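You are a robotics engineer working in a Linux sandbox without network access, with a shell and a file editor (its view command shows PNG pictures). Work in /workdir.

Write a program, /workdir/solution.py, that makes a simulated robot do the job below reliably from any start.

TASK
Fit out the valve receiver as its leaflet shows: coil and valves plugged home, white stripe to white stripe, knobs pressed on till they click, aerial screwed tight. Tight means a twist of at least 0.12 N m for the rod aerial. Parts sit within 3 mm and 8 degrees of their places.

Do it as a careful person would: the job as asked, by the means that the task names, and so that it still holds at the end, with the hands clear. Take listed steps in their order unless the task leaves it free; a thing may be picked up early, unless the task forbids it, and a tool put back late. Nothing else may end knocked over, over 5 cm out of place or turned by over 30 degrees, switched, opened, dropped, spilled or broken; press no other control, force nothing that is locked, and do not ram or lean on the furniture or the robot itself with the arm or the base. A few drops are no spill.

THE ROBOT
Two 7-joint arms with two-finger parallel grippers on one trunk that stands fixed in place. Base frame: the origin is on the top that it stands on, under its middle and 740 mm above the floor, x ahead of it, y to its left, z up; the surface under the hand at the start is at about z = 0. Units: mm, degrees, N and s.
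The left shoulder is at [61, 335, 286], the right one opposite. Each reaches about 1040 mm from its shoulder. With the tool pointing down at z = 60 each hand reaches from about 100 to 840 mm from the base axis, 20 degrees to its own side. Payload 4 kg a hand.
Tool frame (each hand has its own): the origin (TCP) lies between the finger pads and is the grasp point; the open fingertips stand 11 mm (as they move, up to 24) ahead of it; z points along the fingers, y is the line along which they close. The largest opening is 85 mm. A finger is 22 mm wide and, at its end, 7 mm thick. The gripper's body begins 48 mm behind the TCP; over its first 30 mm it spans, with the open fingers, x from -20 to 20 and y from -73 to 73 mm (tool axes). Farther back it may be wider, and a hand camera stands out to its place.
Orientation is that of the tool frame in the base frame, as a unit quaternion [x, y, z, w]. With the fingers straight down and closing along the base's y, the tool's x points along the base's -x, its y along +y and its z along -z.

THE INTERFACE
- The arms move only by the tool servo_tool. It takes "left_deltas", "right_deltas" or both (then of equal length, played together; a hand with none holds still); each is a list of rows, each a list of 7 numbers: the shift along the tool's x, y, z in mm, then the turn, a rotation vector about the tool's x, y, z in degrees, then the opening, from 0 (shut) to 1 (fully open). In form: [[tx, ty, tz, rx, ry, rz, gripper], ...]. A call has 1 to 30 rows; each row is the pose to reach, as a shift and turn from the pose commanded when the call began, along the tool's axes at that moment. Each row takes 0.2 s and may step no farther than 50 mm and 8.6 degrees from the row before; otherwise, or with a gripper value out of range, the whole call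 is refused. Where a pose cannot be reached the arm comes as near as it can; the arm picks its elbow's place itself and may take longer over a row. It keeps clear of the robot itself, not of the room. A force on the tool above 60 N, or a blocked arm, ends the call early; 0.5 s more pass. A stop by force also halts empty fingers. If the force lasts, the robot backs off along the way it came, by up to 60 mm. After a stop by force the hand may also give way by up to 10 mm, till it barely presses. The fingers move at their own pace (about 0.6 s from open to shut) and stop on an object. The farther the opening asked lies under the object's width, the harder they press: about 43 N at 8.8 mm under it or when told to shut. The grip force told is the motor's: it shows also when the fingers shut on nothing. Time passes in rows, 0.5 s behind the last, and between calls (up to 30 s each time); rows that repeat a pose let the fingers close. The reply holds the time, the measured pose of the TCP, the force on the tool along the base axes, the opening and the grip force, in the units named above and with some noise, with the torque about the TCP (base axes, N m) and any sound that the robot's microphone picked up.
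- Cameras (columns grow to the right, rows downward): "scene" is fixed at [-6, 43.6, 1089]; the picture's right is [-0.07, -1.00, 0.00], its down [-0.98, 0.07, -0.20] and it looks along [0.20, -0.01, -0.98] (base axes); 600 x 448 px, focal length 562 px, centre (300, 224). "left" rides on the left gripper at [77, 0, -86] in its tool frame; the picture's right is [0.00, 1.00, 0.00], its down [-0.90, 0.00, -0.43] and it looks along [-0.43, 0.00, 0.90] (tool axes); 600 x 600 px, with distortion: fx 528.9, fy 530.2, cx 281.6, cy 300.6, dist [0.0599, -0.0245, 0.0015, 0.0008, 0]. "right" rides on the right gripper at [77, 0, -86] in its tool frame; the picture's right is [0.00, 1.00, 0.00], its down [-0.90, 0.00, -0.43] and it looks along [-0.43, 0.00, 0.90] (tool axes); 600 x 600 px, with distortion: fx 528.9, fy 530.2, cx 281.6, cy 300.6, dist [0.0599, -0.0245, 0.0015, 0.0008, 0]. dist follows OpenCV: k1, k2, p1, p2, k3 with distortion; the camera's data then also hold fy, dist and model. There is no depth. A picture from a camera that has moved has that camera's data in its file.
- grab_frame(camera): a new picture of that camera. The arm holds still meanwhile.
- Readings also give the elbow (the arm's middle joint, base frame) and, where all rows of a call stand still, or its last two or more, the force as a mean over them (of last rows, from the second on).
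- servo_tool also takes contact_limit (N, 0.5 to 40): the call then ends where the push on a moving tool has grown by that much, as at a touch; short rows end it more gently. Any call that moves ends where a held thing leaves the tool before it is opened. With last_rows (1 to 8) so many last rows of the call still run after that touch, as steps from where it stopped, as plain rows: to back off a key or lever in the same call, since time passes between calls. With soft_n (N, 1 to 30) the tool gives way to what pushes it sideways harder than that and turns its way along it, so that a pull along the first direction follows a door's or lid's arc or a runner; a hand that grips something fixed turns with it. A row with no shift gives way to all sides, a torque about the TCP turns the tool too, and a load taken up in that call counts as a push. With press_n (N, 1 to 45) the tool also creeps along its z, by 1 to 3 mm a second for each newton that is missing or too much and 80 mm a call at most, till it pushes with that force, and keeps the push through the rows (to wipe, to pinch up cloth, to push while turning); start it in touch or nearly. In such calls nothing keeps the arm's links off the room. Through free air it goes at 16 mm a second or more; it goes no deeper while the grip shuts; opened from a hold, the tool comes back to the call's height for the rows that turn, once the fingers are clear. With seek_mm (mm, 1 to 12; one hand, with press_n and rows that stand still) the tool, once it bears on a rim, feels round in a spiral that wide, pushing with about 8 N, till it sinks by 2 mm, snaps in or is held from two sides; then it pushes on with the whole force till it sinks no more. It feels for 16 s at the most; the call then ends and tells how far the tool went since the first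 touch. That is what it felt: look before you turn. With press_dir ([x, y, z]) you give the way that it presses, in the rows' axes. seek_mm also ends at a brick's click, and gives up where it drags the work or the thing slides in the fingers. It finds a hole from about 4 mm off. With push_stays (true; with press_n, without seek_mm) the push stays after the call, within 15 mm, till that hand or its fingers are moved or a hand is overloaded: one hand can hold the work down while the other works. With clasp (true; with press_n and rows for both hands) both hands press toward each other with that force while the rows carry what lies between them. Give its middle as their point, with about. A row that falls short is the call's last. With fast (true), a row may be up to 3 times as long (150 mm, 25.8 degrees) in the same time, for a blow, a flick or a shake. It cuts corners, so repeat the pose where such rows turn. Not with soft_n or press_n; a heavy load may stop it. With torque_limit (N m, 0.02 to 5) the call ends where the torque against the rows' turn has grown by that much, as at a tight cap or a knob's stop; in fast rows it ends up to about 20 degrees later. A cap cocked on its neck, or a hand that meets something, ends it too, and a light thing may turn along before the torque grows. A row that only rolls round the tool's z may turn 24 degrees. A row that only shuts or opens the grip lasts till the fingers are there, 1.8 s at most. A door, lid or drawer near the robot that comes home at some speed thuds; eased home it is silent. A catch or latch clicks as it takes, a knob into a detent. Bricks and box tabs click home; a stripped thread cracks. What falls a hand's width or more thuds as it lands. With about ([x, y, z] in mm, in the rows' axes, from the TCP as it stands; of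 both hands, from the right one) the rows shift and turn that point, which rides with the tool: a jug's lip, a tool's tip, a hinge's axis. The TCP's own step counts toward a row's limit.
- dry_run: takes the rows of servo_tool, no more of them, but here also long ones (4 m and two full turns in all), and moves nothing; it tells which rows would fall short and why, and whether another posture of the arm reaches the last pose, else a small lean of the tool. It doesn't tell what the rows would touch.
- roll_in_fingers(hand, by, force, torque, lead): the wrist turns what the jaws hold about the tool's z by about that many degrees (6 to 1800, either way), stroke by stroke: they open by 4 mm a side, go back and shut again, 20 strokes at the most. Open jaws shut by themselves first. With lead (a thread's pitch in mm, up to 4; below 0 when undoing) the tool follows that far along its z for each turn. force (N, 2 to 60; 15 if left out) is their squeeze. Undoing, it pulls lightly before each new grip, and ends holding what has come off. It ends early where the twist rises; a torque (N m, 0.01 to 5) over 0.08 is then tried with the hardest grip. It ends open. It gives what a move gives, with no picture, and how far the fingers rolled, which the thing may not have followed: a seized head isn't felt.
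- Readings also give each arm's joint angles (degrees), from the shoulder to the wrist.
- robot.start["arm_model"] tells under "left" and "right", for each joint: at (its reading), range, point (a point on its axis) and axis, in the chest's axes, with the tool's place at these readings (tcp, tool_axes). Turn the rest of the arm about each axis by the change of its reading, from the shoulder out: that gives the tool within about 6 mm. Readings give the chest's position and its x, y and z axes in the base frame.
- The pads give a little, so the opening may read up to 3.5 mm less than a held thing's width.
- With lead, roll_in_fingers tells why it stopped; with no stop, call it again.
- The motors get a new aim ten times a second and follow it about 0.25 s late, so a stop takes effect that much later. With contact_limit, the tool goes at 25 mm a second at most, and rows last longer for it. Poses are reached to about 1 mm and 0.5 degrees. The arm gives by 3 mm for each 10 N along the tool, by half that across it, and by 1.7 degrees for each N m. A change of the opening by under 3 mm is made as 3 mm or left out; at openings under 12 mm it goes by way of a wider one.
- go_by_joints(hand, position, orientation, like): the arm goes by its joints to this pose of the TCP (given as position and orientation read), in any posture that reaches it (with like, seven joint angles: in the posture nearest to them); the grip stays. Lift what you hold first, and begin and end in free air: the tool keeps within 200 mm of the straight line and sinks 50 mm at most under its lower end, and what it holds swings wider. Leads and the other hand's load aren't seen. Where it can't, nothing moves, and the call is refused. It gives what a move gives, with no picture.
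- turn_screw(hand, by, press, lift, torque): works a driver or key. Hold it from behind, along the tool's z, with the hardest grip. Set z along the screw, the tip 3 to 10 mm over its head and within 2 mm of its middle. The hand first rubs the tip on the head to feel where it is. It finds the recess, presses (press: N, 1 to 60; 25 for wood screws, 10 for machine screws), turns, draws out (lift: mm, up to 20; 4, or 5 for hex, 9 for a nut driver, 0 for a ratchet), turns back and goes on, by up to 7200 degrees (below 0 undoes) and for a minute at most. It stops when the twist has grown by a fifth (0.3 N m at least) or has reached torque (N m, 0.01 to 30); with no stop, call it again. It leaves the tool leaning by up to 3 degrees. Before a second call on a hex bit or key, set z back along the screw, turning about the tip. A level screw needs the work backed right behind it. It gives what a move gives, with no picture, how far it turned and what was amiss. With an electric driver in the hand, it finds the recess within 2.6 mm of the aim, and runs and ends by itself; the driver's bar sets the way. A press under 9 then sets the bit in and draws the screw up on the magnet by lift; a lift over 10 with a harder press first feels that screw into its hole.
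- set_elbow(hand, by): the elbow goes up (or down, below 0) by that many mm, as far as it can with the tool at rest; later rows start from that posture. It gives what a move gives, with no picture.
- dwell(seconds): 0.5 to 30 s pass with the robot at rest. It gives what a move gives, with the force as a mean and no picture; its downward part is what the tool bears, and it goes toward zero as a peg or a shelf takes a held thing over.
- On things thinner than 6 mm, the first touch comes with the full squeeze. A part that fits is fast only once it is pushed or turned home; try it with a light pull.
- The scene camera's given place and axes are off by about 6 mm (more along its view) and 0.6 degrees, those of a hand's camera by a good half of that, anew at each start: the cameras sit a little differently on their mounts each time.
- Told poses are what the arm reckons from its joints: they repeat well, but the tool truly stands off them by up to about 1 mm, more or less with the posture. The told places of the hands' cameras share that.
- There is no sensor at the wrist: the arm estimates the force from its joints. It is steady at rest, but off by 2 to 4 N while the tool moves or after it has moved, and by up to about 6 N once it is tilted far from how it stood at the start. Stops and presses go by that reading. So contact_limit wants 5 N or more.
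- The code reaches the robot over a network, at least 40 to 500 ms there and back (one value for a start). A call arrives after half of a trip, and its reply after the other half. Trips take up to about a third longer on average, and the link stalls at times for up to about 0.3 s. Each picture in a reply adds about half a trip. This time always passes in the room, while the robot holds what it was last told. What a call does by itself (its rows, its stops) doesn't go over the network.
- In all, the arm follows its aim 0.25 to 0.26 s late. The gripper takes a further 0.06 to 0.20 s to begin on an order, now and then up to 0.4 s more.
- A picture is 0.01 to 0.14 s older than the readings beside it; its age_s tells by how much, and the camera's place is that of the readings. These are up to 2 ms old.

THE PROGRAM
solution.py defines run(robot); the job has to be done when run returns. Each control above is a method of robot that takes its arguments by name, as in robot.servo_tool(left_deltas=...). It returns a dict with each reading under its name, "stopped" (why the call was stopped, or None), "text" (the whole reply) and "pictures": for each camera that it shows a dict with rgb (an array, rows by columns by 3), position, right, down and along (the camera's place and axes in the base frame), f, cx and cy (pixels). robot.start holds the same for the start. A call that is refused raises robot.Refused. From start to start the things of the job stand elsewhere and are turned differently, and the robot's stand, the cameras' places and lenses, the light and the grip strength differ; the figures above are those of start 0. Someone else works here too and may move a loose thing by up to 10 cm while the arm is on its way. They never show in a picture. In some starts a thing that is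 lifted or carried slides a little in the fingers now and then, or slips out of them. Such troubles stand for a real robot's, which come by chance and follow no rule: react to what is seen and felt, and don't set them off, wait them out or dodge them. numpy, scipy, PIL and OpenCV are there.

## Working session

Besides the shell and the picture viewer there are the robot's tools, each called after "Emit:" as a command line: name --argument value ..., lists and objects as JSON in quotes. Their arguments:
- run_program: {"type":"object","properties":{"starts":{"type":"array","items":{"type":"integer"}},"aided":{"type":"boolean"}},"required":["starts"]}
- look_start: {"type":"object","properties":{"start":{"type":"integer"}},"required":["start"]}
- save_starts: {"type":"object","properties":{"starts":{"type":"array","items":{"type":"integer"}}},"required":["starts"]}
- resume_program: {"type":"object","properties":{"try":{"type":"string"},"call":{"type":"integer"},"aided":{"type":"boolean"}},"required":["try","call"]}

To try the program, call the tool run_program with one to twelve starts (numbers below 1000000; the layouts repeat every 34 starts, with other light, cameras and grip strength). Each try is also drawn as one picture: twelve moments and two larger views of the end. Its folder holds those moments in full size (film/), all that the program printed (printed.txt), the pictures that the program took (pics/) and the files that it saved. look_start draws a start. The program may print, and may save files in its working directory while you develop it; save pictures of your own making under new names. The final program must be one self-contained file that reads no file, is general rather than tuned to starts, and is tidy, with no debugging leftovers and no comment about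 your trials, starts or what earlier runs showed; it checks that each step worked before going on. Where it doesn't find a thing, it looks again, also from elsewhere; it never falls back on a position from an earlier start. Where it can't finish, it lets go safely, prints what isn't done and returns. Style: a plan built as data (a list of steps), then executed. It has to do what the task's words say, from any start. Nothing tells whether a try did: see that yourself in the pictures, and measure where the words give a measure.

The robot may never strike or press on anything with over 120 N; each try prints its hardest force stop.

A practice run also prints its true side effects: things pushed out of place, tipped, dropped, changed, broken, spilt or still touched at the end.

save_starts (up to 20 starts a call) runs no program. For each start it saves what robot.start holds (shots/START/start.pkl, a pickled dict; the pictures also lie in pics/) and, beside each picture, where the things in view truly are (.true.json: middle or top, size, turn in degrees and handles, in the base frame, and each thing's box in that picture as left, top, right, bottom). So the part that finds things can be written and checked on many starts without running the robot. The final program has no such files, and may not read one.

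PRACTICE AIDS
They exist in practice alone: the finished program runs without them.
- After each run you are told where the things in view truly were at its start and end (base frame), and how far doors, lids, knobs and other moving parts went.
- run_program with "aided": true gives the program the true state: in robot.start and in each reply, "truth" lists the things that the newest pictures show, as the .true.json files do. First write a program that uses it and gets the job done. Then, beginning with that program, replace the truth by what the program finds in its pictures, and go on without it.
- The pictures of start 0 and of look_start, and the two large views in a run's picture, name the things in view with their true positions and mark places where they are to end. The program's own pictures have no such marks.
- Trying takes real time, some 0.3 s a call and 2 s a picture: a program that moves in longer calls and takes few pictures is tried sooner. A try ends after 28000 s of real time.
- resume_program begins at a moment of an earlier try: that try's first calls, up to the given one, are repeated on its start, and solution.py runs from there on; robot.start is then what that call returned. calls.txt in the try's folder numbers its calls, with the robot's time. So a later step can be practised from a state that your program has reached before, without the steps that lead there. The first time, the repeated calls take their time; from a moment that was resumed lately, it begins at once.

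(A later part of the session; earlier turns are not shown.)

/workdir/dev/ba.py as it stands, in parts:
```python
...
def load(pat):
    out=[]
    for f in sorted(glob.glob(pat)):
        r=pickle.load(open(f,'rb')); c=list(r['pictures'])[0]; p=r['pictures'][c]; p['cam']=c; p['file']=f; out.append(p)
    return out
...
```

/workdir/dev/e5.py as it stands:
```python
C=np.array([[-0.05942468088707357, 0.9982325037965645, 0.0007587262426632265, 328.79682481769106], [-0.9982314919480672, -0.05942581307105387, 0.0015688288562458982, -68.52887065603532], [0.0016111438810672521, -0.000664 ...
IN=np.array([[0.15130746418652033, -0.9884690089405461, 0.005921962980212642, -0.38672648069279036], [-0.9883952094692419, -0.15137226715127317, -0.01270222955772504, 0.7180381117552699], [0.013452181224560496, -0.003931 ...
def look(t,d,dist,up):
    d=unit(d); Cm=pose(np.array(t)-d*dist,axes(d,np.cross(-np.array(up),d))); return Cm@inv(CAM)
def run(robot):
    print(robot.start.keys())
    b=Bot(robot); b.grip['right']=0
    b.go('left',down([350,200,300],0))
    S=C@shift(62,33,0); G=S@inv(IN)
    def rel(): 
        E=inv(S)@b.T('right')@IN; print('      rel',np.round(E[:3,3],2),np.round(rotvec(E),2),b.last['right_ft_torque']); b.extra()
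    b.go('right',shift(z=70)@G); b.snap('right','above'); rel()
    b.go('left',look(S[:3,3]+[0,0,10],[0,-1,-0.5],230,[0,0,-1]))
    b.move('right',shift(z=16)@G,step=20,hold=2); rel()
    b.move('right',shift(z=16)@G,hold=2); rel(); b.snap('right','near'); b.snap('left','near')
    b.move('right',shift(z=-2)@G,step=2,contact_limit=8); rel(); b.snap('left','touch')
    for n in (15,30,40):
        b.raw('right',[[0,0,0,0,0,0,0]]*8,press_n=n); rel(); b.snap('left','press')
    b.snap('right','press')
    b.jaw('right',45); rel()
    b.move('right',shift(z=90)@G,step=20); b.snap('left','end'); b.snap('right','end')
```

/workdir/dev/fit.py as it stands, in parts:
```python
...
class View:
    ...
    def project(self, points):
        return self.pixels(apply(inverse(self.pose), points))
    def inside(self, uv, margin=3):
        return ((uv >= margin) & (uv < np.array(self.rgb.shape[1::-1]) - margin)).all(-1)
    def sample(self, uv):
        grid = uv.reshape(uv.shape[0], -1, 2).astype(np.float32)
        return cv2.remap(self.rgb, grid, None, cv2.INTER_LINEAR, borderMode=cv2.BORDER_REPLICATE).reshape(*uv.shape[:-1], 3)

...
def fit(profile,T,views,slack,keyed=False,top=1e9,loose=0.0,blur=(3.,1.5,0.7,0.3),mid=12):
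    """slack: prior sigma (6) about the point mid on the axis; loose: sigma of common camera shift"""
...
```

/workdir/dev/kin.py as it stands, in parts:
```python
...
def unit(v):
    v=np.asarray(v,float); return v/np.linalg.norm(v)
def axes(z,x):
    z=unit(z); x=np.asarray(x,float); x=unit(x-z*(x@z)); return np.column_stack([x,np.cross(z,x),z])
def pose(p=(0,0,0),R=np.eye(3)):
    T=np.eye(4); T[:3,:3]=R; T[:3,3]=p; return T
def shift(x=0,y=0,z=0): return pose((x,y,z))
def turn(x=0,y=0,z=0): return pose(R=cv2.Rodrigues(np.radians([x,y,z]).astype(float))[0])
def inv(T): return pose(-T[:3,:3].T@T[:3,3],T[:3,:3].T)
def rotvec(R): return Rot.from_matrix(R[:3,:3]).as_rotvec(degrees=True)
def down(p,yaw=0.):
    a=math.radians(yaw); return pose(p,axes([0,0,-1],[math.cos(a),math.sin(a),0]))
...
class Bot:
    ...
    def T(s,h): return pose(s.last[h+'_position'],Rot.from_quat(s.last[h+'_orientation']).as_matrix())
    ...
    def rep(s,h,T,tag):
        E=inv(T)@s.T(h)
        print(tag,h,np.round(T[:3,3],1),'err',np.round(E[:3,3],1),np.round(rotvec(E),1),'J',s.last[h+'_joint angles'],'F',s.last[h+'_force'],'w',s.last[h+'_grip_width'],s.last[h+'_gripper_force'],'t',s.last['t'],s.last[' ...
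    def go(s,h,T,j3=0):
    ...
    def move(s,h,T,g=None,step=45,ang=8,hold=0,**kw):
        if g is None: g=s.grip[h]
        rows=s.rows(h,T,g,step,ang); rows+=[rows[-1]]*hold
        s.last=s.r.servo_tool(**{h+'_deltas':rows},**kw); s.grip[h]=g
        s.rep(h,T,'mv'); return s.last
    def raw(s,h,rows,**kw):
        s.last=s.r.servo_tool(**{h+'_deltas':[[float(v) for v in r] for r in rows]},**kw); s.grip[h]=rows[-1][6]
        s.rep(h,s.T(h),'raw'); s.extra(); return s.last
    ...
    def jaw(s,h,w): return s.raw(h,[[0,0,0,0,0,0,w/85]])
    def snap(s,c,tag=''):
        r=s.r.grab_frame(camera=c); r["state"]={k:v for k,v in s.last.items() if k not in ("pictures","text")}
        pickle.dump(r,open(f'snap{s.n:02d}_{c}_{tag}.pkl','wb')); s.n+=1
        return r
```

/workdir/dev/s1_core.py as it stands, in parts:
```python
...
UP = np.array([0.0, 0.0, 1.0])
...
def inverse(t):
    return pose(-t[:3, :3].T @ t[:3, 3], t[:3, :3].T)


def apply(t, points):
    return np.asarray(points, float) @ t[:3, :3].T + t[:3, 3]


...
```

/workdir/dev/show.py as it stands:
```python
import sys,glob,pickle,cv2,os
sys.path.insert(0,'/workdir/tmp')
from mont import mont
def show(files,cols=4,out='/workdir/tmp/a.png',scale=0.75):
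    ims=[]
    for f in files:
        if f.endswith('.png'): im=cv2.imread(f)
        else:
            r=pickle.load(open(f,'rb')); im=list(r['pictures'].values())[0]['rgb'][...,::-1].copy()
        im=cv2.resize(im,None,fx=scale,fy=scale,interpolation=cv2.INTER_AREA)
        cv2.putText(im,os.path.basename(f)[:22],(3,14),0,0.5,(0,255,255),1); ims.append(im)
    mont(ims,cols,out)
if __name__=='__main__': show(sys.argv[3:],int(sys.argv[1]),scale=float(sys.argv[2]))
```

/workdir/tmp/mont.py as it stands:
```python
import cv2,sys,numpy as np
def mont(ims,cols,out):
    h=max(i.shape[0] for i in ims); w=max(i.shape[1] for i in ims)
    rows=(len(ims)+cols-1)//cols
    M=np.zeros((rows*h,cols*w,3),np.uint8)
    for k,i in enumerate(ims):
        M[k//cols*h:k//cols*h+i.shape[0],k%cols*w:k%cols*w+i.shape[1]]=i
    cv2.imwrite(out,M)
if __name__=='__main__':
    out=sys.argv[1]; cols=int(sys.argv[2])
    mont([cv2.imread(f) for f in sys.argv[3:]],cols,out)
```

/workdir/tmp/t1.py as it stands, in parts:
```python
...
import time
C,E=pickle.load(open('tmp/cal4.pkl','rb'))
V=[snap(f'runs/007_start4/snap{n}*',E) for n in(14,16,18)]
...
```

Emit:
resume_program --try "runs/007_start4" --call 39 --aided true

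```text
start 4: the program ran to its end; ended at 94 s after 21 calls; force stops 0; side effects: none; picture: runs/008_start4/film.png
truly, at the start (base frame, mm): receiver cabinet middle [328.0, -68.0, 49.0], turned -93.0 degrees; green coil middle [442.0, -110.0, 25.0], turned 3.0 degrees; red valve middle [206.0, 26.0, 24.0], turned -160.0 degrees; gold valve middle [230.0, -374.0, 24.0], turned 89.0 degrees; silver valve middle [455.0, 211.0, 26.0], turned 45.0 degrees; clear valve middle [331.0, 300.0, 26.0], turned 28.0 degrees; small cream knob middle [416.0, 266.0, 19.0], turned -67.0 degrees; large orange knob middle [393.0, -395.0, 19.0], turned 22.0 degrees; rod aerial middle [224.0, -307.0, 88.0], turned 87.0 degrees; valve receiver leaflet middle [639.0, -85.0, 133.0], turned -87.0 degrees; beige work board middle [318.0, -68.0, 17.0], turned -93.0 degrees
truly, at the end (base frame, mm): receiver cabinet middle [328.0, -68.0, 49.0], turned -93.0 degrees; green coil middle [442.0, -110.0, 25.0], turned 3.0 degrees; red valve middle [206.0, 26.0, 24.0], turned -160.0 degrees; gold valve middle [230.0, -373.0, 24.0], turned 90.0 degrees; silver valve middle [359.0, -132.0, 129.0], turned -93.0 degrees; clear valve middle [331.0, 300.0, 26.0], turned 28.0 degrees; small cream knob middle [415.0, 266.0, 19.0], turned -67.0 degrees; large orange knob middle [393.0, -395.0, 19.0], turned 22.0 degrees; rod aerial middle [224.0, -307.0, 88.0], turned 87.0 degrees; beige work board middle [318.0, -68.0, 17.0], turned -93.0 degrees; valve receiver leaflet middle [639.0, -85.0, 133.0], turned -87.0 degrees
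[-0.2  0.3 -0.4] J [33.3, 17.5, -0.3, 113.7, 0.4, 49.7, 151.9] F [0.5, -0.7, 0.2] w 34.9 41.5 t 80.7 
      rel [ 0.03 -0.1  16.12] [-0.35  0.11  0.43] [0.07, 0.07, -0.08]
   | ["right joints allow a turn about the tool's z of: [360.0, -100.0]"]
mv right [ 358.1 -132.2  152.2] err [ 1.1  0.5 -9.2] [-0.  -0.1  0. ] J [33.7, 18.2, -0.3, 114.9, 0.9, 47.6, 150.6] F [1.0, -0.1, 0.9] w 34.9 41.9 t 83.2 stopped in row 8 (right hand): the force on the tool changed by as much as was asked; the commanded pose now lies on the row's line, as far along as the tool got
      rel [-0.52 -0.99  7.22] [ 0.12  0.04 -0.02] [-0.05, 0.09, 0.07]
   | ["right joints allow a turn about the tool's z of: [360.0, -100.0]", "stopped in row 8 (right hand): the force on the tool changed by as much as was asked; the commanded pose now lies on the row's line, as far along as the tool got"]
raw right [ 358.3 -131.8  158.5] err [0. 0. 0.] [0. 0. 0.] J [33.4, 18.6, -0.5, 115.1, 0.9, 47.0, 150.8] F [-1.9, -1.0, 13.8] w 34.9 41.6 t 85.5 
   | ["right joints allow a turn about the tool's z of: [360.0, -100.0]"]
      rel [-0.54  0.3   4.32] [0.11 0.16 0.09] [-0.08, 0.2, 0.15]
   | ["right joints allow a turn about the tool's z of: [360.0, -100.0]"]
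raw right [ 358.4 -131.7  154.7] err [0. 0. 0.] [0. 0. 0.] J [33.5, 18.8, -0.6, 115.7, 1.3, 45.8, 150.4] F [-4.6, -5.0, 30.0] w 34.9 41.8 t 87.9 
   | ["right joints allow a turn about the tool's z of: [360.0, -100.0]", 'heard: snap']
      rel [-0.56  0.81  0.52] [ 0.46  0.08 -0.02] [-0.03, 0.12, 0.1]
   | ["right joints allow a turn about the tool's z of: [360.0, -100.0]", 'heard: snap']
raw right [ 358.4 -131.6  154.6] err [0. 0. 0.] [0. 0. 0.] J [33.5, 18.7, -0.7, 115.8, 1.4, 45.6, 150.2] F [-6.5, -6.5, 39.1] w 34.9 42.1 t 90.2 
   | ["right joints allow a turn about the tool's z of: [360.0, -100.0]"]
      rel [-0.69  1.06  0.43] [ 0.69  0.1  -0.02] [-0.04, 0.12, 0.1]
   | ["right joints allow a turn about the tool's z of: [360.0, -100.0]"]
raw right [ 358.4 -131.6  154.8] err [0. 0. 0.] [0. 0. 0.] J [33.4, 18.7, -0.9, 115.8, 1.6, 45.6, 150.1] F [0.5, -1.2, 1.5] w 45.1 0.0 t 91.9 
   | ["right joints allow a turn about the tool's z of: [360.0, -100.0]"]
      rel [-0.69  1.06  0.63] [0.69 0.1  0.09] [0.08, 0.06, -0.01]
   | ["right joints allow a turn about the tool's z of: [360.0, -100.0]"]
mv right [ 358.1 -132.2  244.2] err [ 0.4 -0.7 17.2] [-0.1  0.7  0.2] J [31.7, 12.9, -2.1, 107.6, 0.8, 60.8, 150.8] F [0.5, -0.7, -0.4] w 45.1 0.0 t 93.5
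```

```bash
cd /workdir; head -12 runs/008_start4/printed.txt | cut -c1-200; python3 dev/show.py 4 0.7 runs/008_start4/snap0[0-46-9]*
```

```text
dict_keys(['stopped', 'text', 't', 'left_position', 'left_orientation', 'left_force', 'left_ft_torque', 'left_grip_width', 'left_gripper_force', 'left_joint angles', 'left_elbow', 'right_position', 'r
plan [ 23.9   2.5   0.  105.4   0.   72.1 -23.9]
go left [350. 200. 300.] err [-0.3  0.1  0.3] [-0.2  0.   0. ] J [20.6, 2.6, -3.3, 105.4, 0.0, 72.0, -24.0] F [0.2, -0.7, 1.2] w 85.1 0.0 t 69.5 
plan [ 33.8  12.7   0.  108.4   0.6  59.6 151.2]
go right [ 358.1 -132.2  224.2] err [-0.3  0.5  0.4] [ 0.1 -0.1  0.1] J [32.5, 12.8, -1.8, 108.4, 1.2, 59.5, 150.4] F [-0.2, 1.5, -0.4] w 34.9 41.5 t 73.5 
      rel [-0.37  0.28 69.62] [ 0.13 -0.07 -0.14] [-0.3, -0.02, -0.14]
   | []
plan [ 30.9  22.1   0.  120.9 -67.2  34.9 -64.3]
go left [358.1 -40.3 180.5] err [-0.1 -0.2  0.4] [0.2 0.2 0.1] J [30.4, 22.3, -0.8, 120.7, -66.5, 34.7, -65.0] F [0.6, -1.2, 1.0] w 85.1 0.0 t 77.9 
mv right [ 358.1 -132.2  170.2] err [-0.1 -0.3 -0.1] [ 0.1 -0.1  0.1] J [33.8, 17.3, -0.1, 114.0, 0.9, 49.4, 150.8] F [0.8, -0.8, 1.0] w 34.9 41.9 t 79.5 
      rel [ 0.35  0.26 16.12] [ 0.13 -0.07 -0.14] [0.08, 0.13, -0.05]
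   | ["right joints allow a turn about the tool's z of: [360.0, -100.0]"]
```

View /workdir/tmp/a.png

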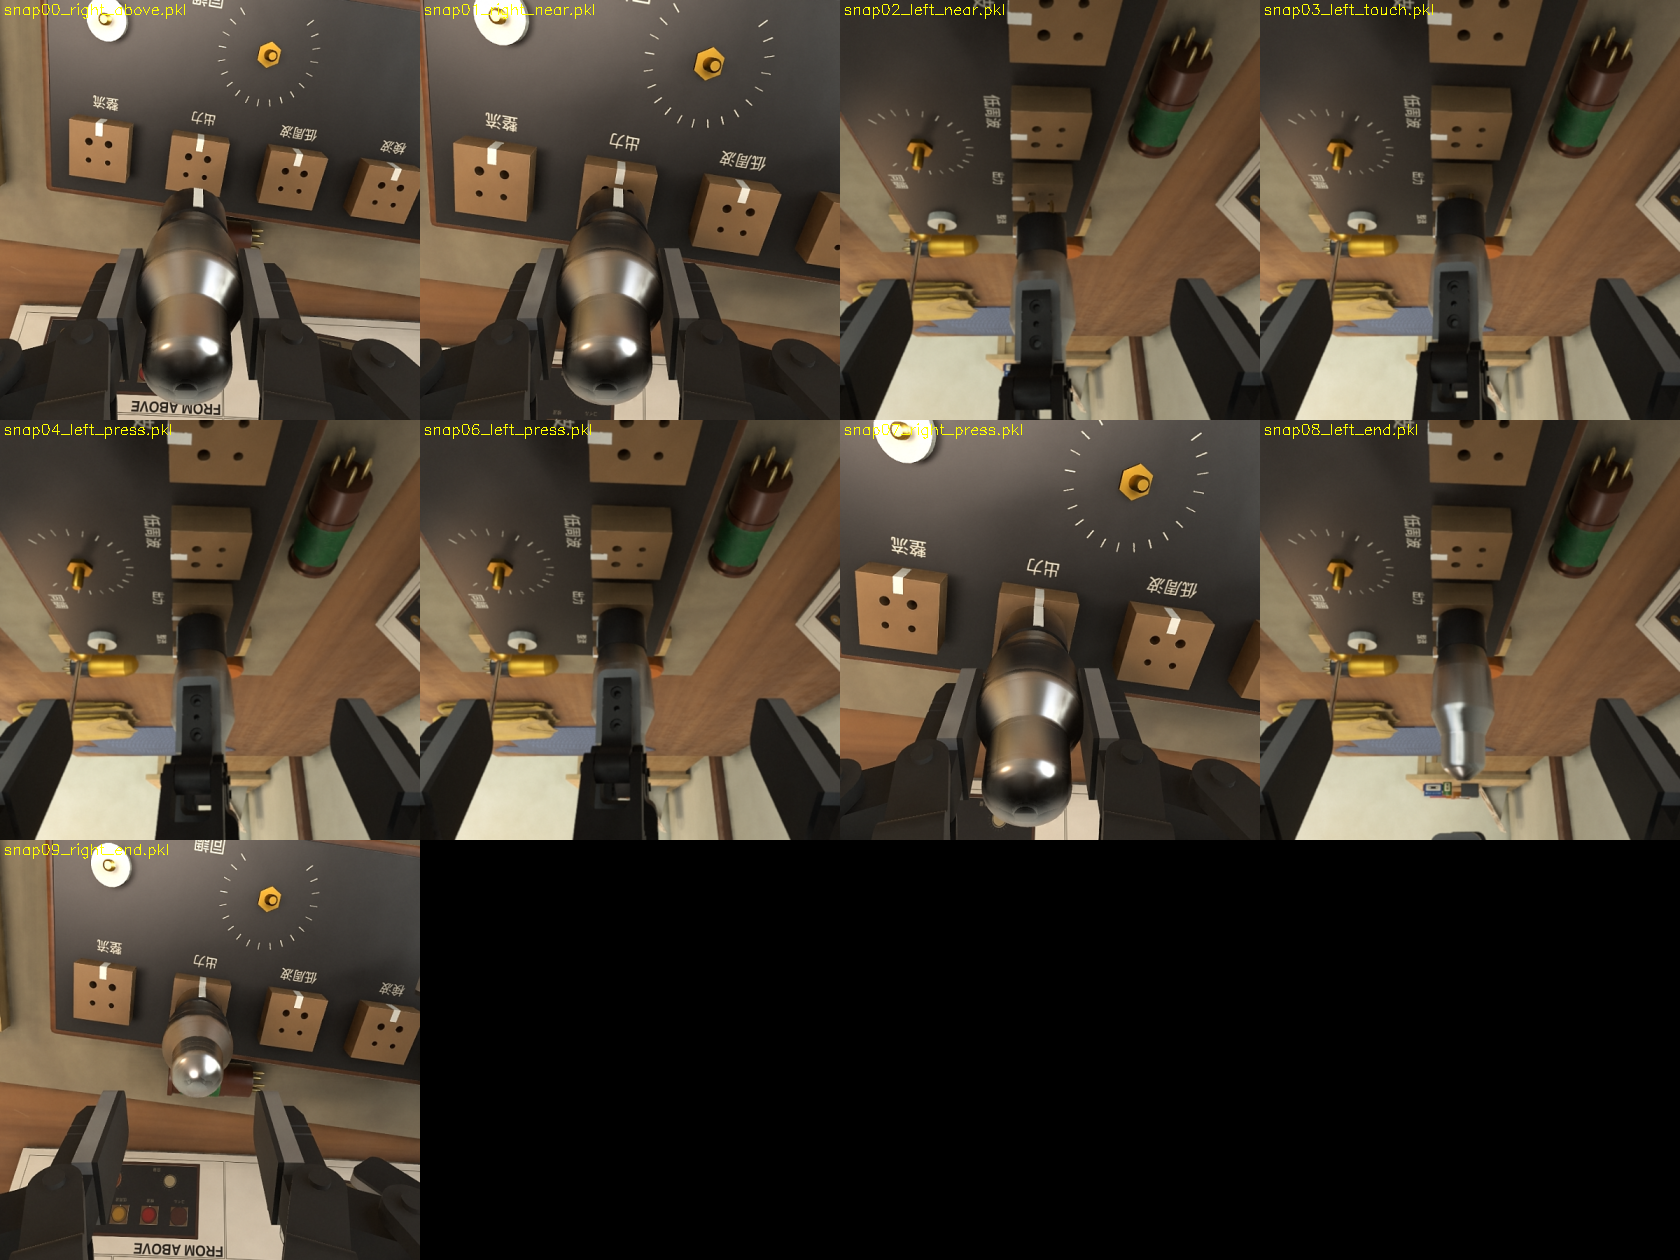

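```bash
cd /workdir; python3 - <<'E'
s=open('dev/e5.py').read()
s=s[:s.index('def run')]+'''
def run(robot):
    b=Bot(robot); b.grip['right']=0
    b.go('left',down([350,250,300],0))
    S=C@shift(62,33,0); G=S@inv(IN)
    def rel(): 
        E=inv(S)@b.T('right')@IN; print('      rel',np.round(E[:3,3],2),np.round(rotvec(E),2),b.last['right_force'],b.last['right_ft_torque'],[l[:150] for l in b.last['text'].split('\\n') if not l.startswith(('left','right','chest','t:','stopped'))])
    b.rep=lambda *a:None; b.extra=lambda:None
    b.go('right',shift(z=30)@G)
    for dx,dy,a in ((1,0,0),(2,0,0),(-1.5,0,0),(0,1.5,0),(0,-2.5,0),(0,0,6),(0,0,12),(3,1,0)):
        print('TRY',dx,dy,a)
        G=S@shift(dx,dy)@turn(z=a)@inv(IN)
        b.move('right',shift(z=18)@G,step=10,hold=1); b.move('right',shift(z=15)@G,hold=1); rel()
        b.move('right',shift(z=3)@G,step=2,contact_limit=6); rel()
        b.raw('right',[[0,0,0,0,0,0,0]]*4,press_n=8); rel()
        if dx<3: b.move('right',shift(z=20)@G,step=4); rel()
    b.raw('right',[[0,0,0,0,0,0,0]]*4,press_n=35,seek_mm=4); rel()
    b.last=robot.dwell(seconds=0.5); rel()
    b.raw('right',[[0,0,0,0,0,0,0]]*2); rel()
    b.raw('right',[[0,0,-1,0,0,0,0]]*2); rel()
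    b.raw('right',[[0,0,-3,0,0,0,0]]*2); rel()
    b.jaw('right',46); rel()
    b.raw('right',[[0,0,-10,0,0,0,46/85]]*2); rel()
    b.raw('right',[[0,0,-10,0,0,0,46/85]]*2); rel()
    b.move('right',shift(z=110)@G,step=20); rel()
    # knob
    K=np.array([393,-395,19.])
    b.jaw('right',85)
    P=down(K+[0,0,12],0)
    b.go('right',P@shift(z=-170)); b.move('right',P@shift(z=-70),g=66/85); b.snap('right','knob')
    b.move('right',P,step=15,hold=1); b.jaw('right',0); print(b.last['right_grip_width']); b.snap('right','knob')
    b.move('right',P@shift(z=-220))
    B=pose([350,-40,260],axes([0,1,-1],[1,0,0]))
    b.go('right',B)
    t=(B@[0,0,15,1])[:3]
    b.go('left',look(t,[0,-1,0.1],140,[0,0,1])); b.snap('left','knob')
    b.go('right',B@turn(z=90)); b.snap('left','knob');b.snap('right','knob')
    b.go('left',down([350,250,300],0))
    S=C@shift(30,-37,0)
    G=pose(S[:3,3],axes([0,0,-1],-S[:3,1]))
    def rel(): 
        E=inv(S)@b.T('right'); print('      rel',np.round(E[:3,3],2),b.last['right_force'],b.last['right_ft_torque'],[l[:150] for l in b.last['text'].split('\\n') if not l.startswith(('left','right','chest','t:','stopped'))])
    b.go('right',shift(z=160)@G)
    b.move('right',shift(z=40)@G,hold=1);b.move('right',shift(z=36)@G,hold=1); rel(); b.snap('right','knob')
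    b.move('right',shift(z=5)@G,step=2,contact_limit=6); rel()
    for n in (8,15,30,40):
        b.raw('right',[[0,0,0,0,0,0,0]]*6,press_n=n); rel()
    b.snap('right','knob')
    b.jaw('right',60); rel()
    b.move('right',shift(z=170)@G); b.snap('right','knob')
    # aerial
    P=down([224,-307,135],90)@turn(y=0)
    print('aerial'); b.rep=lambda *a:Bot.rep(b,*a)
    b.go('right',down([300,-250,260],0))
    b.go('left',look([224,-307,90],[-0.3,-1,-0.6],260,[0,0,-1])); b.snap('left','aer')
    b.go('left',look((C@[125,-42,-5,1])[:3],[0.5,-1,-0.5],200,[0,0,-1])); b.snap('left','stud')
'''
open('dev/e6.py','w').write(s)
E
cat dev/kin.py dev/e6.py > solution.py
```

```text
(no output)
```

Emit:
resume_program --try "runs/007_start4" --call 39 --aided true

```text
start 4: the program ran to its end; ended at 220 s after 83 calls; force stops 0; side effects: none; picture: runs/009_start4/film.png
truly, at the start (base frame, mm): receiver cabinet middle [328.0, -68.0, 49.0], turned -93.0 degrees; green coil middle [442.0, -110.0, 25.0], turned 3.0 degrees; red valve middle [206.0, 26.0, 24.0], turned -160.0 degrees; gold valve middle [230.0, -374.0, 24.0], turned 89.0 degrees; silver valve middle [455.0, 211.0, 26.0], turned 45.0 degrees; clear valve middle [331.0, 300.0, 26.0], turned 28.0 degrees; small cream knob middle [416.0, 266.0, 19.0], turned -67.0 degrees; large orange knob middle [393.0, -395.0, 19.0], turned 22.0 degrees; rod aerial middle [224.0, -307.0, 88.0], turned 87.0 degrees; valve receiver leaflet middle [639.0, -85.0, 133.0], turned -87.0 degrees; beige work board middle [318.0, -68.0, 17.0], turned -93.0 degrees
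truly, at the end (base frame, mm): receiver cabinet middle [328.0, -68.0, 49.0], turned -93.0 degrees; green coil middle [443.0, -110.0, 25.0], turned 2.0 degrees; red valve middle [205.0, 26.0, 24.0], turned -160.0 degrees; gold valve middle [230.0, -372.0, 24.0], turned 91.0 degrees; silver valve middle [358.0, -132.0, 132.0], turned -93.0 degrees; large orange knob middle [290.0, -96.0, 86.0], turned -161.0 degrees; rod aerial middle [224.0, -307.0, 88.0], turned 87.0 degrees; beige work board middle [318.0, -68.0, 17.0], turned -93.0 degrees; valve receiver leaflet middle [639.0, -85.0, 133.0], turned -87.0 degrees
0.09] [2.1, -0.2, 1.7] [0.02, 0.37, -0.06] []
      rel [ 3.6   1.81 12.52] [-0.01  0.14  0.09] [0.7, -1.2, 9.1] [-0.08, 0.42, -0.07] []
      rel [-0.37 -0.52 -0.38] [-0.35  0.11  0.32] [0.2, 0.5, 1.9] [-0.1, 0.12, -0.09] ['the right tool went since the first touch: [-1.7, 4.0, -12.8]', 'heard: snap']
      rel [-0.37 -0.51 -0.38] [-0.35  0.11  0.2 ] [0.2, 0.7, 1.5] [-0.11, 0.1, -0.09] []
      rel [-0.37 -0.51 -0.38] [-0.35  0.11  0.2 ] [0.2, 0.7, 1.5] [-0.12, 0.09, -0.09] []
      rel [-0.29 -0.38 -0.38] [-0.24  0.12  0.2 ] [1.4, 1.3, 1.3] [-0.09, 0.06, -0.08] []
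      rel [-0.2  -0.59  2.12] [-0.32 -0.12  0.2 ] [0.9, -0.7, -2.2] [-0.16, 0.03, -0.11] []
      rel [-0.36  0.26  3.42] [-0.1 -0.1  0.2] [0.8, 0.0, 0.2] [-0.02, 0.02, -0.03] []
      rel [-0.46  0.45 13.82] [-0.1 -0.1  0.2] [0.7, 0.2, -1.7] [-0.08, 0.02, -0.04] []
      rel [-0.92  0.11 23.72] [-0.1 -0.1  0.2] [1.1, 0.3, -1.5] [-0.04, 0.1, -0.09] []
      rel [  3.76   0.52 109.52] [-0.11  0.02  0.2 ] [1.1, -0.7, -1.5] [0.0, 0.22, 0.05] []
plan [-11.3  11.8   0.  114.7  -0.   53.5  11.3]
46.1
plan [ 13.6  10.2   0.  124.5 -60.7  52.   28.8]
plan [  13.1   81.9    0.   120.4  -88.9  123.6 -153.7]
REFUSED it found no way there; nothing moved
plan [ 13.6  10.2   0.  124.5 -60.7  52.  -61.2]
plan [ 15.2   0.2   0.  107.7   0.   72.  -15.2]
plan [ 45.2   6.7   0.  110.9  -0.   62.3 131.4]
      rel [-2.000e-02 -1.000e-02  3.541e+01] [1.7, -0.3, 1.0] [0.02, 0.35, -0.1] []
      rel [ 0.06 -0.29 12.41] [0.4, 0.3, 2.9] [-0.02, 0.1, -0.01] []
      rel [-0.04 -0.29 12.41] [-0.2, -0.4, 7.5] [-0.03, 0.13, 0.0] []
      rel [-0.25 -0.2  12.31] [-3.1, -1.0, 15.2] [-0.04, 0.17, 0.0] []
      rel [-0.45 -0.22 12.01] [-5.7, -3.6, 30.6] [-0.13, 0.18, 0.0] []
      rel [-0.26 -0.1   6.41] [-5.0, -5.7, 40.4] [-0.25, 0.23, -0.1] ['heard: snap']
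      rel [-0.16 -0.19  6.41] [0.8, 0.2, 2.2] [-0.08, 0.09, -0.09] []
aerial
plan [ 18.1  -4.2   0.  119.8  -0.   64.4 -18.1]
go right [ 300. -250.  260.] err [-0.3  0.   0.1] [0.2 0.  0. ] J [17.1, -4.2, -0.7, 119.8, -0.2, 64.3, -17.7] F [0.8, 0.5, -0.3] w 60.5 0.1 t 203.8 
plan [ 55.4  28.5   0.  103.  -49.4  35.8 -90.8]
go left [ 256.5 -198.6  192.6] err [0.3 0.1 0.4] [ 0.2 -0.1  0. ] J [54.6, 28.7, -0.9, 102.8, -48.9, 35.6, -91.1] F [1.7, 1.6, 2.8] w 85.1 0.0 t 208.4 
plan [ 70.4  23.5   0.  132.2 163.9  16.5  10.2]
go left [ 248.9 -129.8  149.4] err [-0.3  0.1  0.3] [ 0.2  0.1 -0.2] J [69.3, 23.6, -1.2, 132.0, 163.3, 16.3, 10.9] F [1.2, 0.4, 0.2] w 85.1 0.0 t 220.1
```

```bash
cd /workdir; grep -v '^plan' runs/009_start4/printed.txt | cut -c1-260 | head -42;  python3 dev/show.py 4 0.7 runs/009_start4/snap*
```

```text
go left [350. 250. 300.] err [ 0.  -0.4 -0.4] [-0.3  0.2  0. ] J [15.3, 0.0, 0.5, 107.9, -0.3, 71.8, -14.7] F [1.0, -0.7, 0.4] w 85.1 0.0 t 69.5 
TRY 1 0 0
      rel [ 0.78  0.1  15.12] [0.22 0.17 0.43] [0.3, 0.7, 0.4] [-0.08, 0.07, -0.12] []
      rel [-0.15 -0.05 10.12] [ 0.21  0.28 -0.02] [1.2, 1.7, 1.3] [0.18, -0.06, 0.05] []
      rel [-0.36  0.13  8.32] [0.21 0.28 0.09] [0.4, 1.8, 6.8] [0.19, -0.01, 0.05] []
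      rel [ 2.63 -0.21 17.02] [-0.27 -0.58 -0.37] [0.5, 0.2, -1.0] [-0.04, -0.03, 0.0] []
TRY 2 0 0
      rel [ 1.64 -0.26 15.12] [0.2  0.4  0.09] [0.9, 0.5, 0.3] [-0.17, 0.07, 0.0] []
      rel [ 2.18 -0.26 12.42] [ 0.02 -0.08 -0.03] [0.4, 0.1, 1.1] [-0.18, 0.02, 0.02] []
      rel [ 2.18 -0.16 12.42] [ 0.02 -0.08 -0.03] [-0.9, -0.9, 7.8] [-0.2, 0.08, 0.02] []
      rel [ 2.28 -0.57 16.52] [ 0.01  0.03 -0.03] [0.2, 0.0, -0.4] [-0.13, -0.18, 0.07] []
TRY -1.5 0 0
      rel [-0.65 -0.24 15.32] [ 0.01  0.03 -0.03] [0.8, 0.3, 1.4] [-0.04, 0.02, -0.08] []
      rel [-0.58  0.68  9.72] [ 0.02 -0.08  0.09] [0.6, 0.0, 3.1] [-0.12, 0.13, -0.05] []
      rel [-0.45  0.69  8.52] [ 0.03 -0.2   0.09] [0.5, -0.7, 6.7] [-0.22, 0.18, -0.02] []
      rel [-1.94 -0.59 17.32] [ 0.12  0.04 -0.02] [1.2, 0.5, -1.9] [-0.03, 0.13, -0.16] []
TRY 0 1.5 0
      rel [ 0.61  2.04 14.82] [ 0.01  0.03 -0.03] [1.0, 1.4, 1.4] [-0.29, 0.03, 0.0] []
      rel [-0.26  1.32  7.62] [0.12 0.04 0.09] [1.2, 0.6, 2.3] [-0.05, -0.04, 0.04] []
      rel [-0.23  1.57  6.12] [-0.1  -0.1   0.09] [-0.4, -0.4, 8.0] [-0.23, 0.1, 0.04] []
      rel [ 0.26  1.25 17.92] [ 0.12  0.04 -0.02] [0.5, -0.7, -0.6] [0.01, 0.04, -0.07] []
TRY 0 -2.5 0
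      rel [-0.17 -3.32 15.12] [0.01 0.03 0.09] [1.3, -0.3, 1.7] [-0.01, 0.27, -0.04] []
      rel [-0.08 -3.24 12.52] [-0.46  0.09 -0.03] [0.5, 0.4, 2.6] [-0.23, 0.04, -0.09] []
      rel [-0.09 -3.14 12.52] [-0.46  0.09 -0.03] [-0.4, -0.3, 7.2] [-0.23, 0.09, -0.09] []
      rel [-0.12 -2.48 17.62] [0.12 0.04 0.09] [1.0, -0.2, 0.0] [-0.11, 0.11, -0.07] []
TRY 0 0 6
      rel [-0.1   0.2  14.62] [0.09 0.05 5.84] [0.7, -0.1, 0.6] [-0.1, 0.15, -0.03] []
      rel [ 0.11  0.18 12.52] [-0.03  0.04  6.29] [0.2, 0.0, 2.1] [-0.21, 0.08, -0.02] []
      rel [ 0.    0.27 12.52] [-0.03  0.04  6.29] [-0.9, -0.8, 8.5] [-0.25, 0.13, -0.02] []
      rel [-0.03 -0.56 17.42] [ 0.21 -0.05  5.84] [1.2, 0.0, -0.5] [-0.17, 0.26, -0.05] []
TRY 0 0 12
      rel [-0.   -0.03 15.02] [ 0.05  0.06 11.95] [1.2, -0.9, 0.6] [0.0, 0.26, 0.14] []
      rel [ 0.12 -0.05 12.42] [-0.07  0.04 11.95] [0.7, -1.7, 1.8] [0.08, 0.25, 0.07] []
      rel [1.000e-02 4.000e-02 1.242e+01] [-0.07  0.04 11.95] [-0.4, -2.5, 8.7] [0.03, 0.31, 0.08] []
      rel [ 0.21 -0.12 17.02] [ 0.05  0.06 11.95] [0.9, -0.8, -0.8] [-0.01, 0.22, 0.03] []
TRY 3 1 0
      rel [ 3.13  1.44 15.42] [-0.2  -0.22  0.09] [1.1, -0.4, 1.4] [0.01, 0.24, -0.04] []
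      rel [ 3.57  1.7  12.52] [-0.02  0.26  0.09] [2.1, -0.2, 1.7] [0.02, 0.37, -0.06] []
      rel [ 3.6   1.81 12.52] [-0.01  0.14  0.09] [0.7, -1.2, 9.1] [-0.08, 0.42, -0.07] []
      rel [-0.37 -0.52 -0.38] [-0.35  0.11  0.32] [0.2, 0.5, 1.9] [-0.1, 0.12, -0.09] ['the right tool went since the first touch: [-1.7, 4.0, -12.8]', 'heard: snap']
      rel [-0.37 -0.51 -0.38] [-0.35  0.11  0.2 ] [0.2, 0.7, 1.5] [-0.11, 0.1, -0.09] []
```

View /workdir/tmp/a.png

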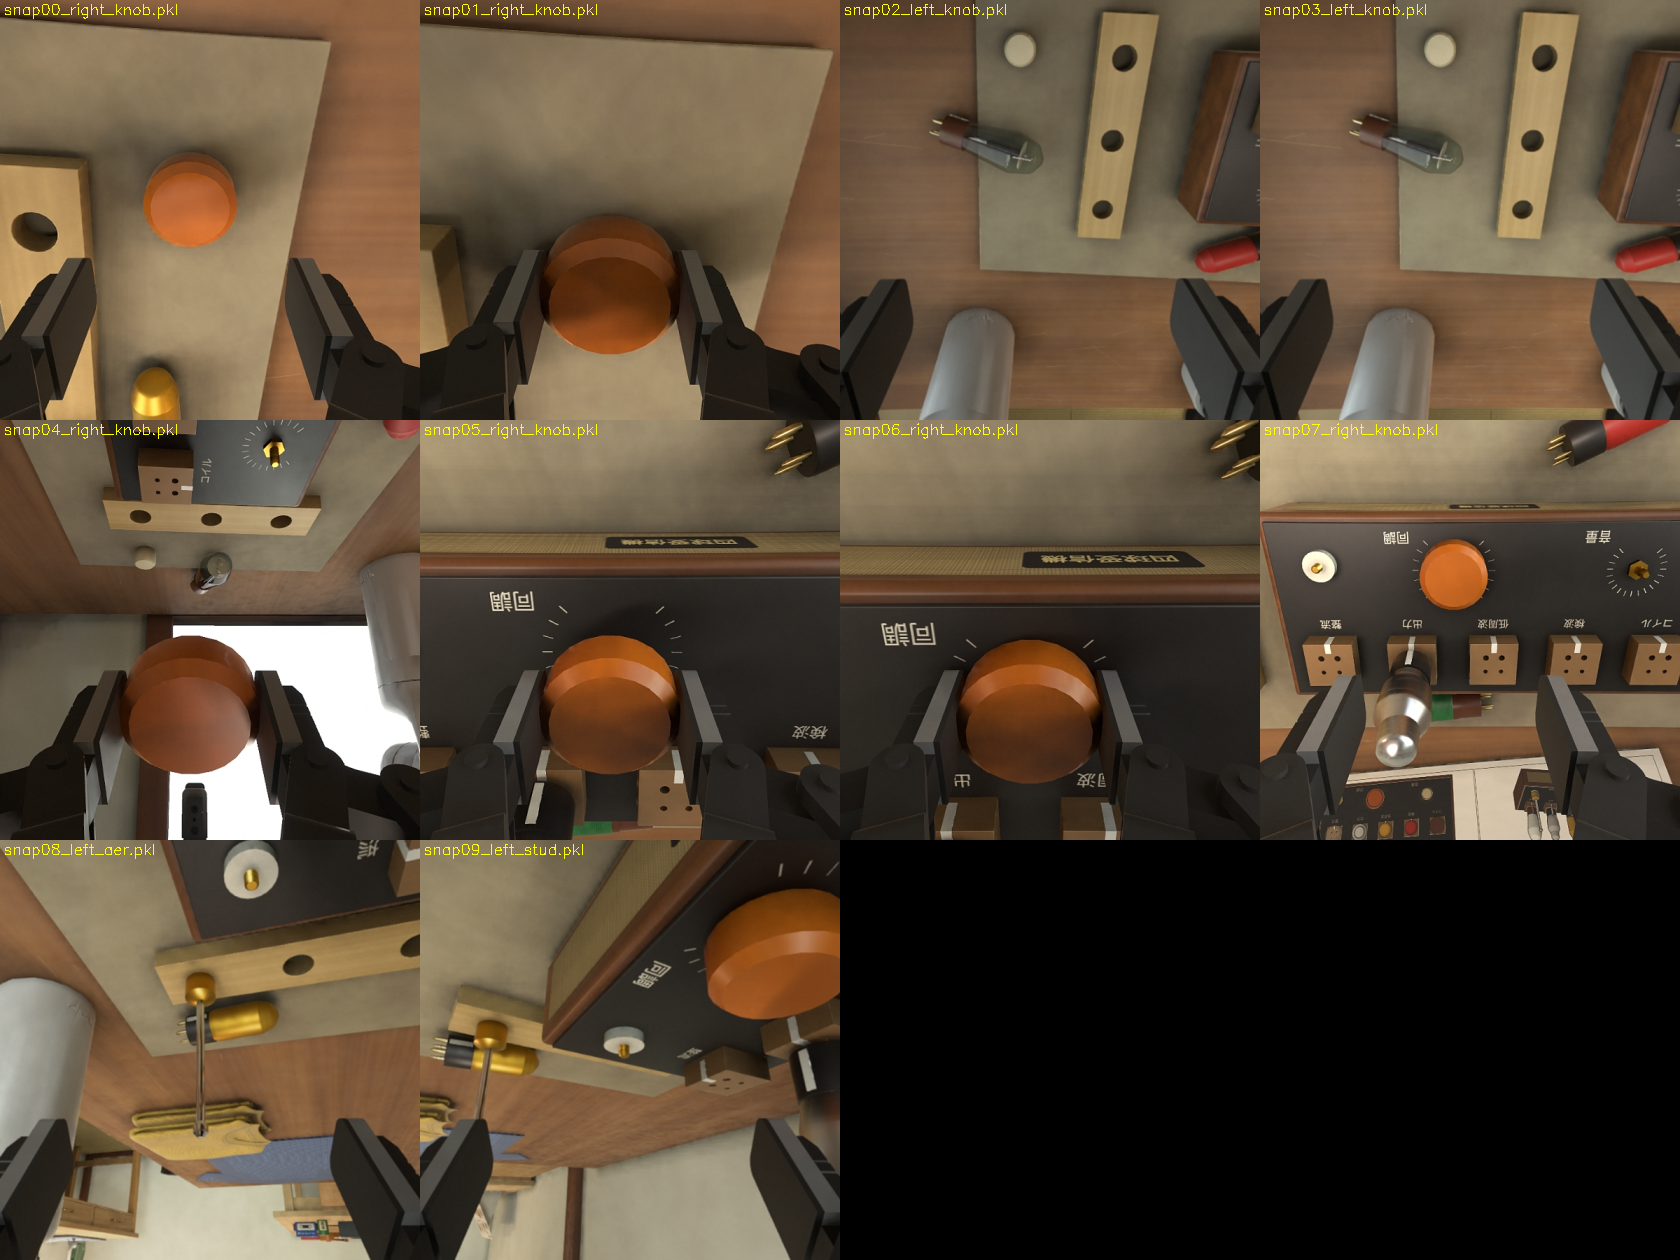

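```bash
cd /workdir; cat > tmp/t2.py <<'E'
import sys; sys.path.insert(0,'dev')
from fit import *
C,E=pickle.load(open('tmp/cal4.pkl','rb'))
def side(v,O,d,s0,s1,w,k):
    O=np.array(O,float); d=unit(d); n=unit(np.cross(d,O-v.pose[:3,3]))
    S,Rr=np.meshgrid(np.arange(s0,s1,1/k),np.arange(-w,w,1/k))
    im=v.sample(v.project(O+S[...,None]*d+Rr[...,None]*n))[...,::-1]
    im=(255*(im/255.)**0.7).astype(np.uint8).copy()
    for x in range(s0,s1,5): u=int((x-s0)*k); cv2.line(im,(u,0),(u,10),(0,255,255)); cv2.putText(im,str(x),(u-8,22),0,0.35,(0,255,255))
    for y in range(-w,w+1,5): u=int((y+w)*k); cv2.line(im,(0,u),(10,u),(0,255,255)); cv2.putText(im,str(y),(12,u+4),0,0.35,(0,255,255))
    return im
if __name__=='__main__':
    a=snap('runs/009_start4/snap08*',E); b=snap('runs/009_start4/snap09*',E)
    r=[side(a,[224,-307,0],UP,15,160,20,10)]
    r.append(np.hstack([side(v,apply(C,p),UP,-30,15,20,10) for v,p in((b,[125,-42,0]),(a,[125,-42,0]),(b,[30,-37,0]))]))
    vs=[snap(f'runs/008_start4/snap0{n}*',E) for n in (2,0,1)]
    r.append(np.hstack([side(v,apply(C,[30,-37,0]),UP,-30,15,20,10) for v in vs]))
    mont(r,1,'tmp/a.png')
E
python3 tmp/t2.py
```

```text
(no output)
```

View /workdir/tmp/a.png

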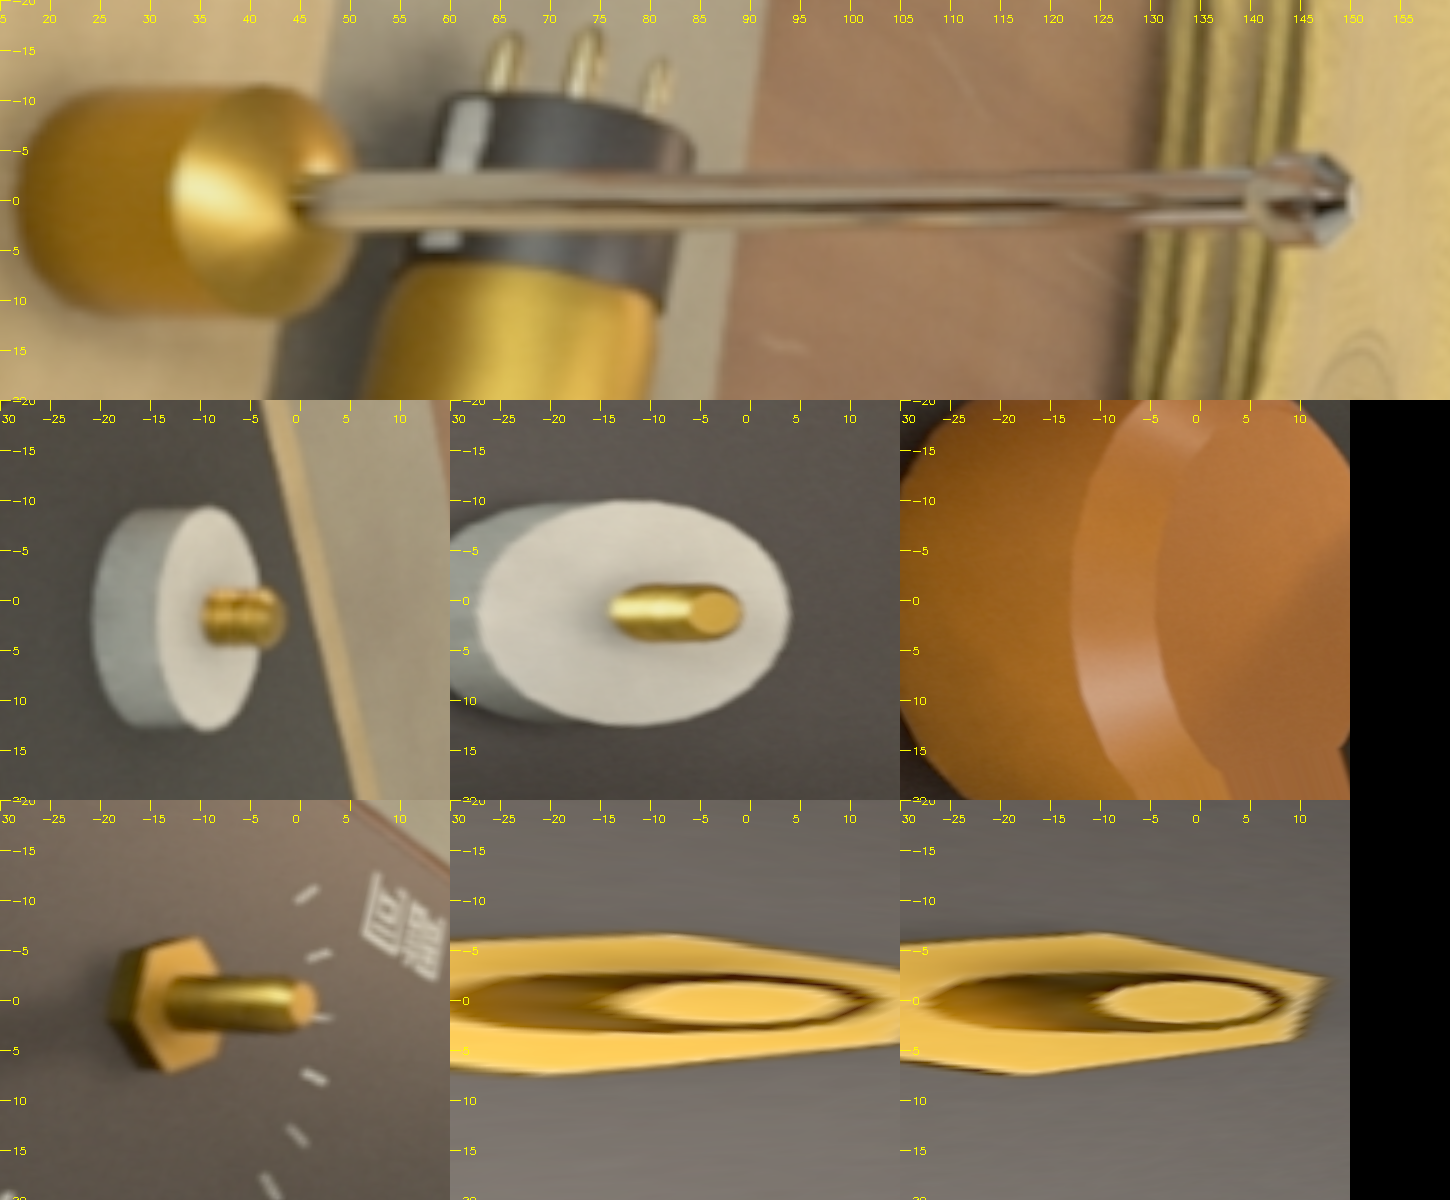

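```bash
cd /workdir; cat > tmp/t3.py <<'E'
import sys; sys.path.insert(0,'dev')
import ba3
from fit import *
C=ba3.C
V=[]
for p in ba3.V:
    v=View(p); v.pose=inverse(C)@p['T']; V.append(v)
for r in (11,11.5,12):
  for h in (6,):
    P=[(0,0,0),(0,r,1),(h,r,1),(h,3,0),(h+7,3,1),(h+7,0,0)]
    vs=[v for v in V if v.inside(v.project(np.array([125,-42,-10.])),30)]
    T,_,sc=fit(P,shift(125,-42,-15),vs,[2,2,2,0,0,0],blur=(1.5,.7,.3),mid=0); print(r,h,T[:3,3],np.mean(sc))
for x in (-100,30):
    P=[(0,0,0),(0,3,0),(11.4,3,1),(12,2.4,1),(12,0,0)]
    vs=[v for v in V if v.inside(v.project(np.array([x,-37,-10.])),30)]
    T,_,sc=fit(P,shift(x,-37,-12),vs,[2,2,2,0,0,0],blur=(1.,.5,.3),mid=0); print(T[:3,3],np.mean(sc))
E
python3 tmp/t3.py
python3 - <<'E'
s=open('/workdir/dev/e5.py').read()
s=s[:s.index('def run')]+'''
def run(robot):
    b=Bot(robot)
    b.go('left',down([350,250,300],0))
    b.go('right',down([550,-520,400],0))
    h='left'
    P=down([224,-307,128],-20)
    b.go(h,P@shift(z=-120)); b.jaw(h,30); b.move(h,P@shift(z=-60)); b.snap(h,'aer')
    b.move(h,P,step=15,hold=1); b.snap(h,'aer'); b.jaw(h,0); b.snap(h,'aer')
    b.move(h,P@shift(z=-20),step=5);b.move(h,P@shift(z=-100)); b.snap(h,'aer')
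    S=C@shift(125,-41,-9)
    def rel(): 
        E=inv(S)@b.T(h); print('      rel',np.round(E[:3,3],2),b.last[h+'_force'],b.last[h+'_ft_torque'],b.last[h+'_joint angles'][6],b.last[h+'_grip_width'],b.last['t'],[l[:400] for l in b.last['text'].split('\\n') if not l.startswith(('left','right','chest','t:','stopped'))])
    b.rep=lambda *a:None; b.extra=lambda:None
    G=down(S[:3,3]+[0,0,103],-20)
    b.go(h,shift(z=40)@G); b.snap(h,'aer')
    b.go('right',look(S[:3,3]+[0,0,25],[-0.5,1,-0.6],250,[0,0,-1]))
    b.move(h,shift(z=12)@G,hold=1);b.move(h,shift(z=11)@G,hold=1); rel(); b.snap('right','aer');b.snap(h,'aer')
    b.move(h,shift(z=-2)@G,step=2,contact_limit=5); rel()
    b.raw(h,[[0,0,0,0,0,0,0]]*4,press_n=6); rel(); b.snap('right','aer')
    for k in range(4):
        b.last=robot.roll_in_fingers(hand=h,by=360,force=30,torque=0.17,lead=1.0); rel(); b.snap('right','aer')
    b.move(h,shift(z=60)@G,g=0.3)
'''
open('/workdir/dev/e7.py','w').write(s)
E
cat dev/kin.py dev/e7.py > solution.py
```

```text
11 6 [124.05 -40.94 -14.96] 0.8118088090260264
11.5 6 [124.18 -41.02 -15.09] 0.5650528189247004
12 6 [124.38 -41.   -17.36] 0.3900870528774104
[-99.95 -36.97 -12.04] 0.6630835046784564
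[ 30.03 -36.97 -12.31] 0.6972253903991487
```

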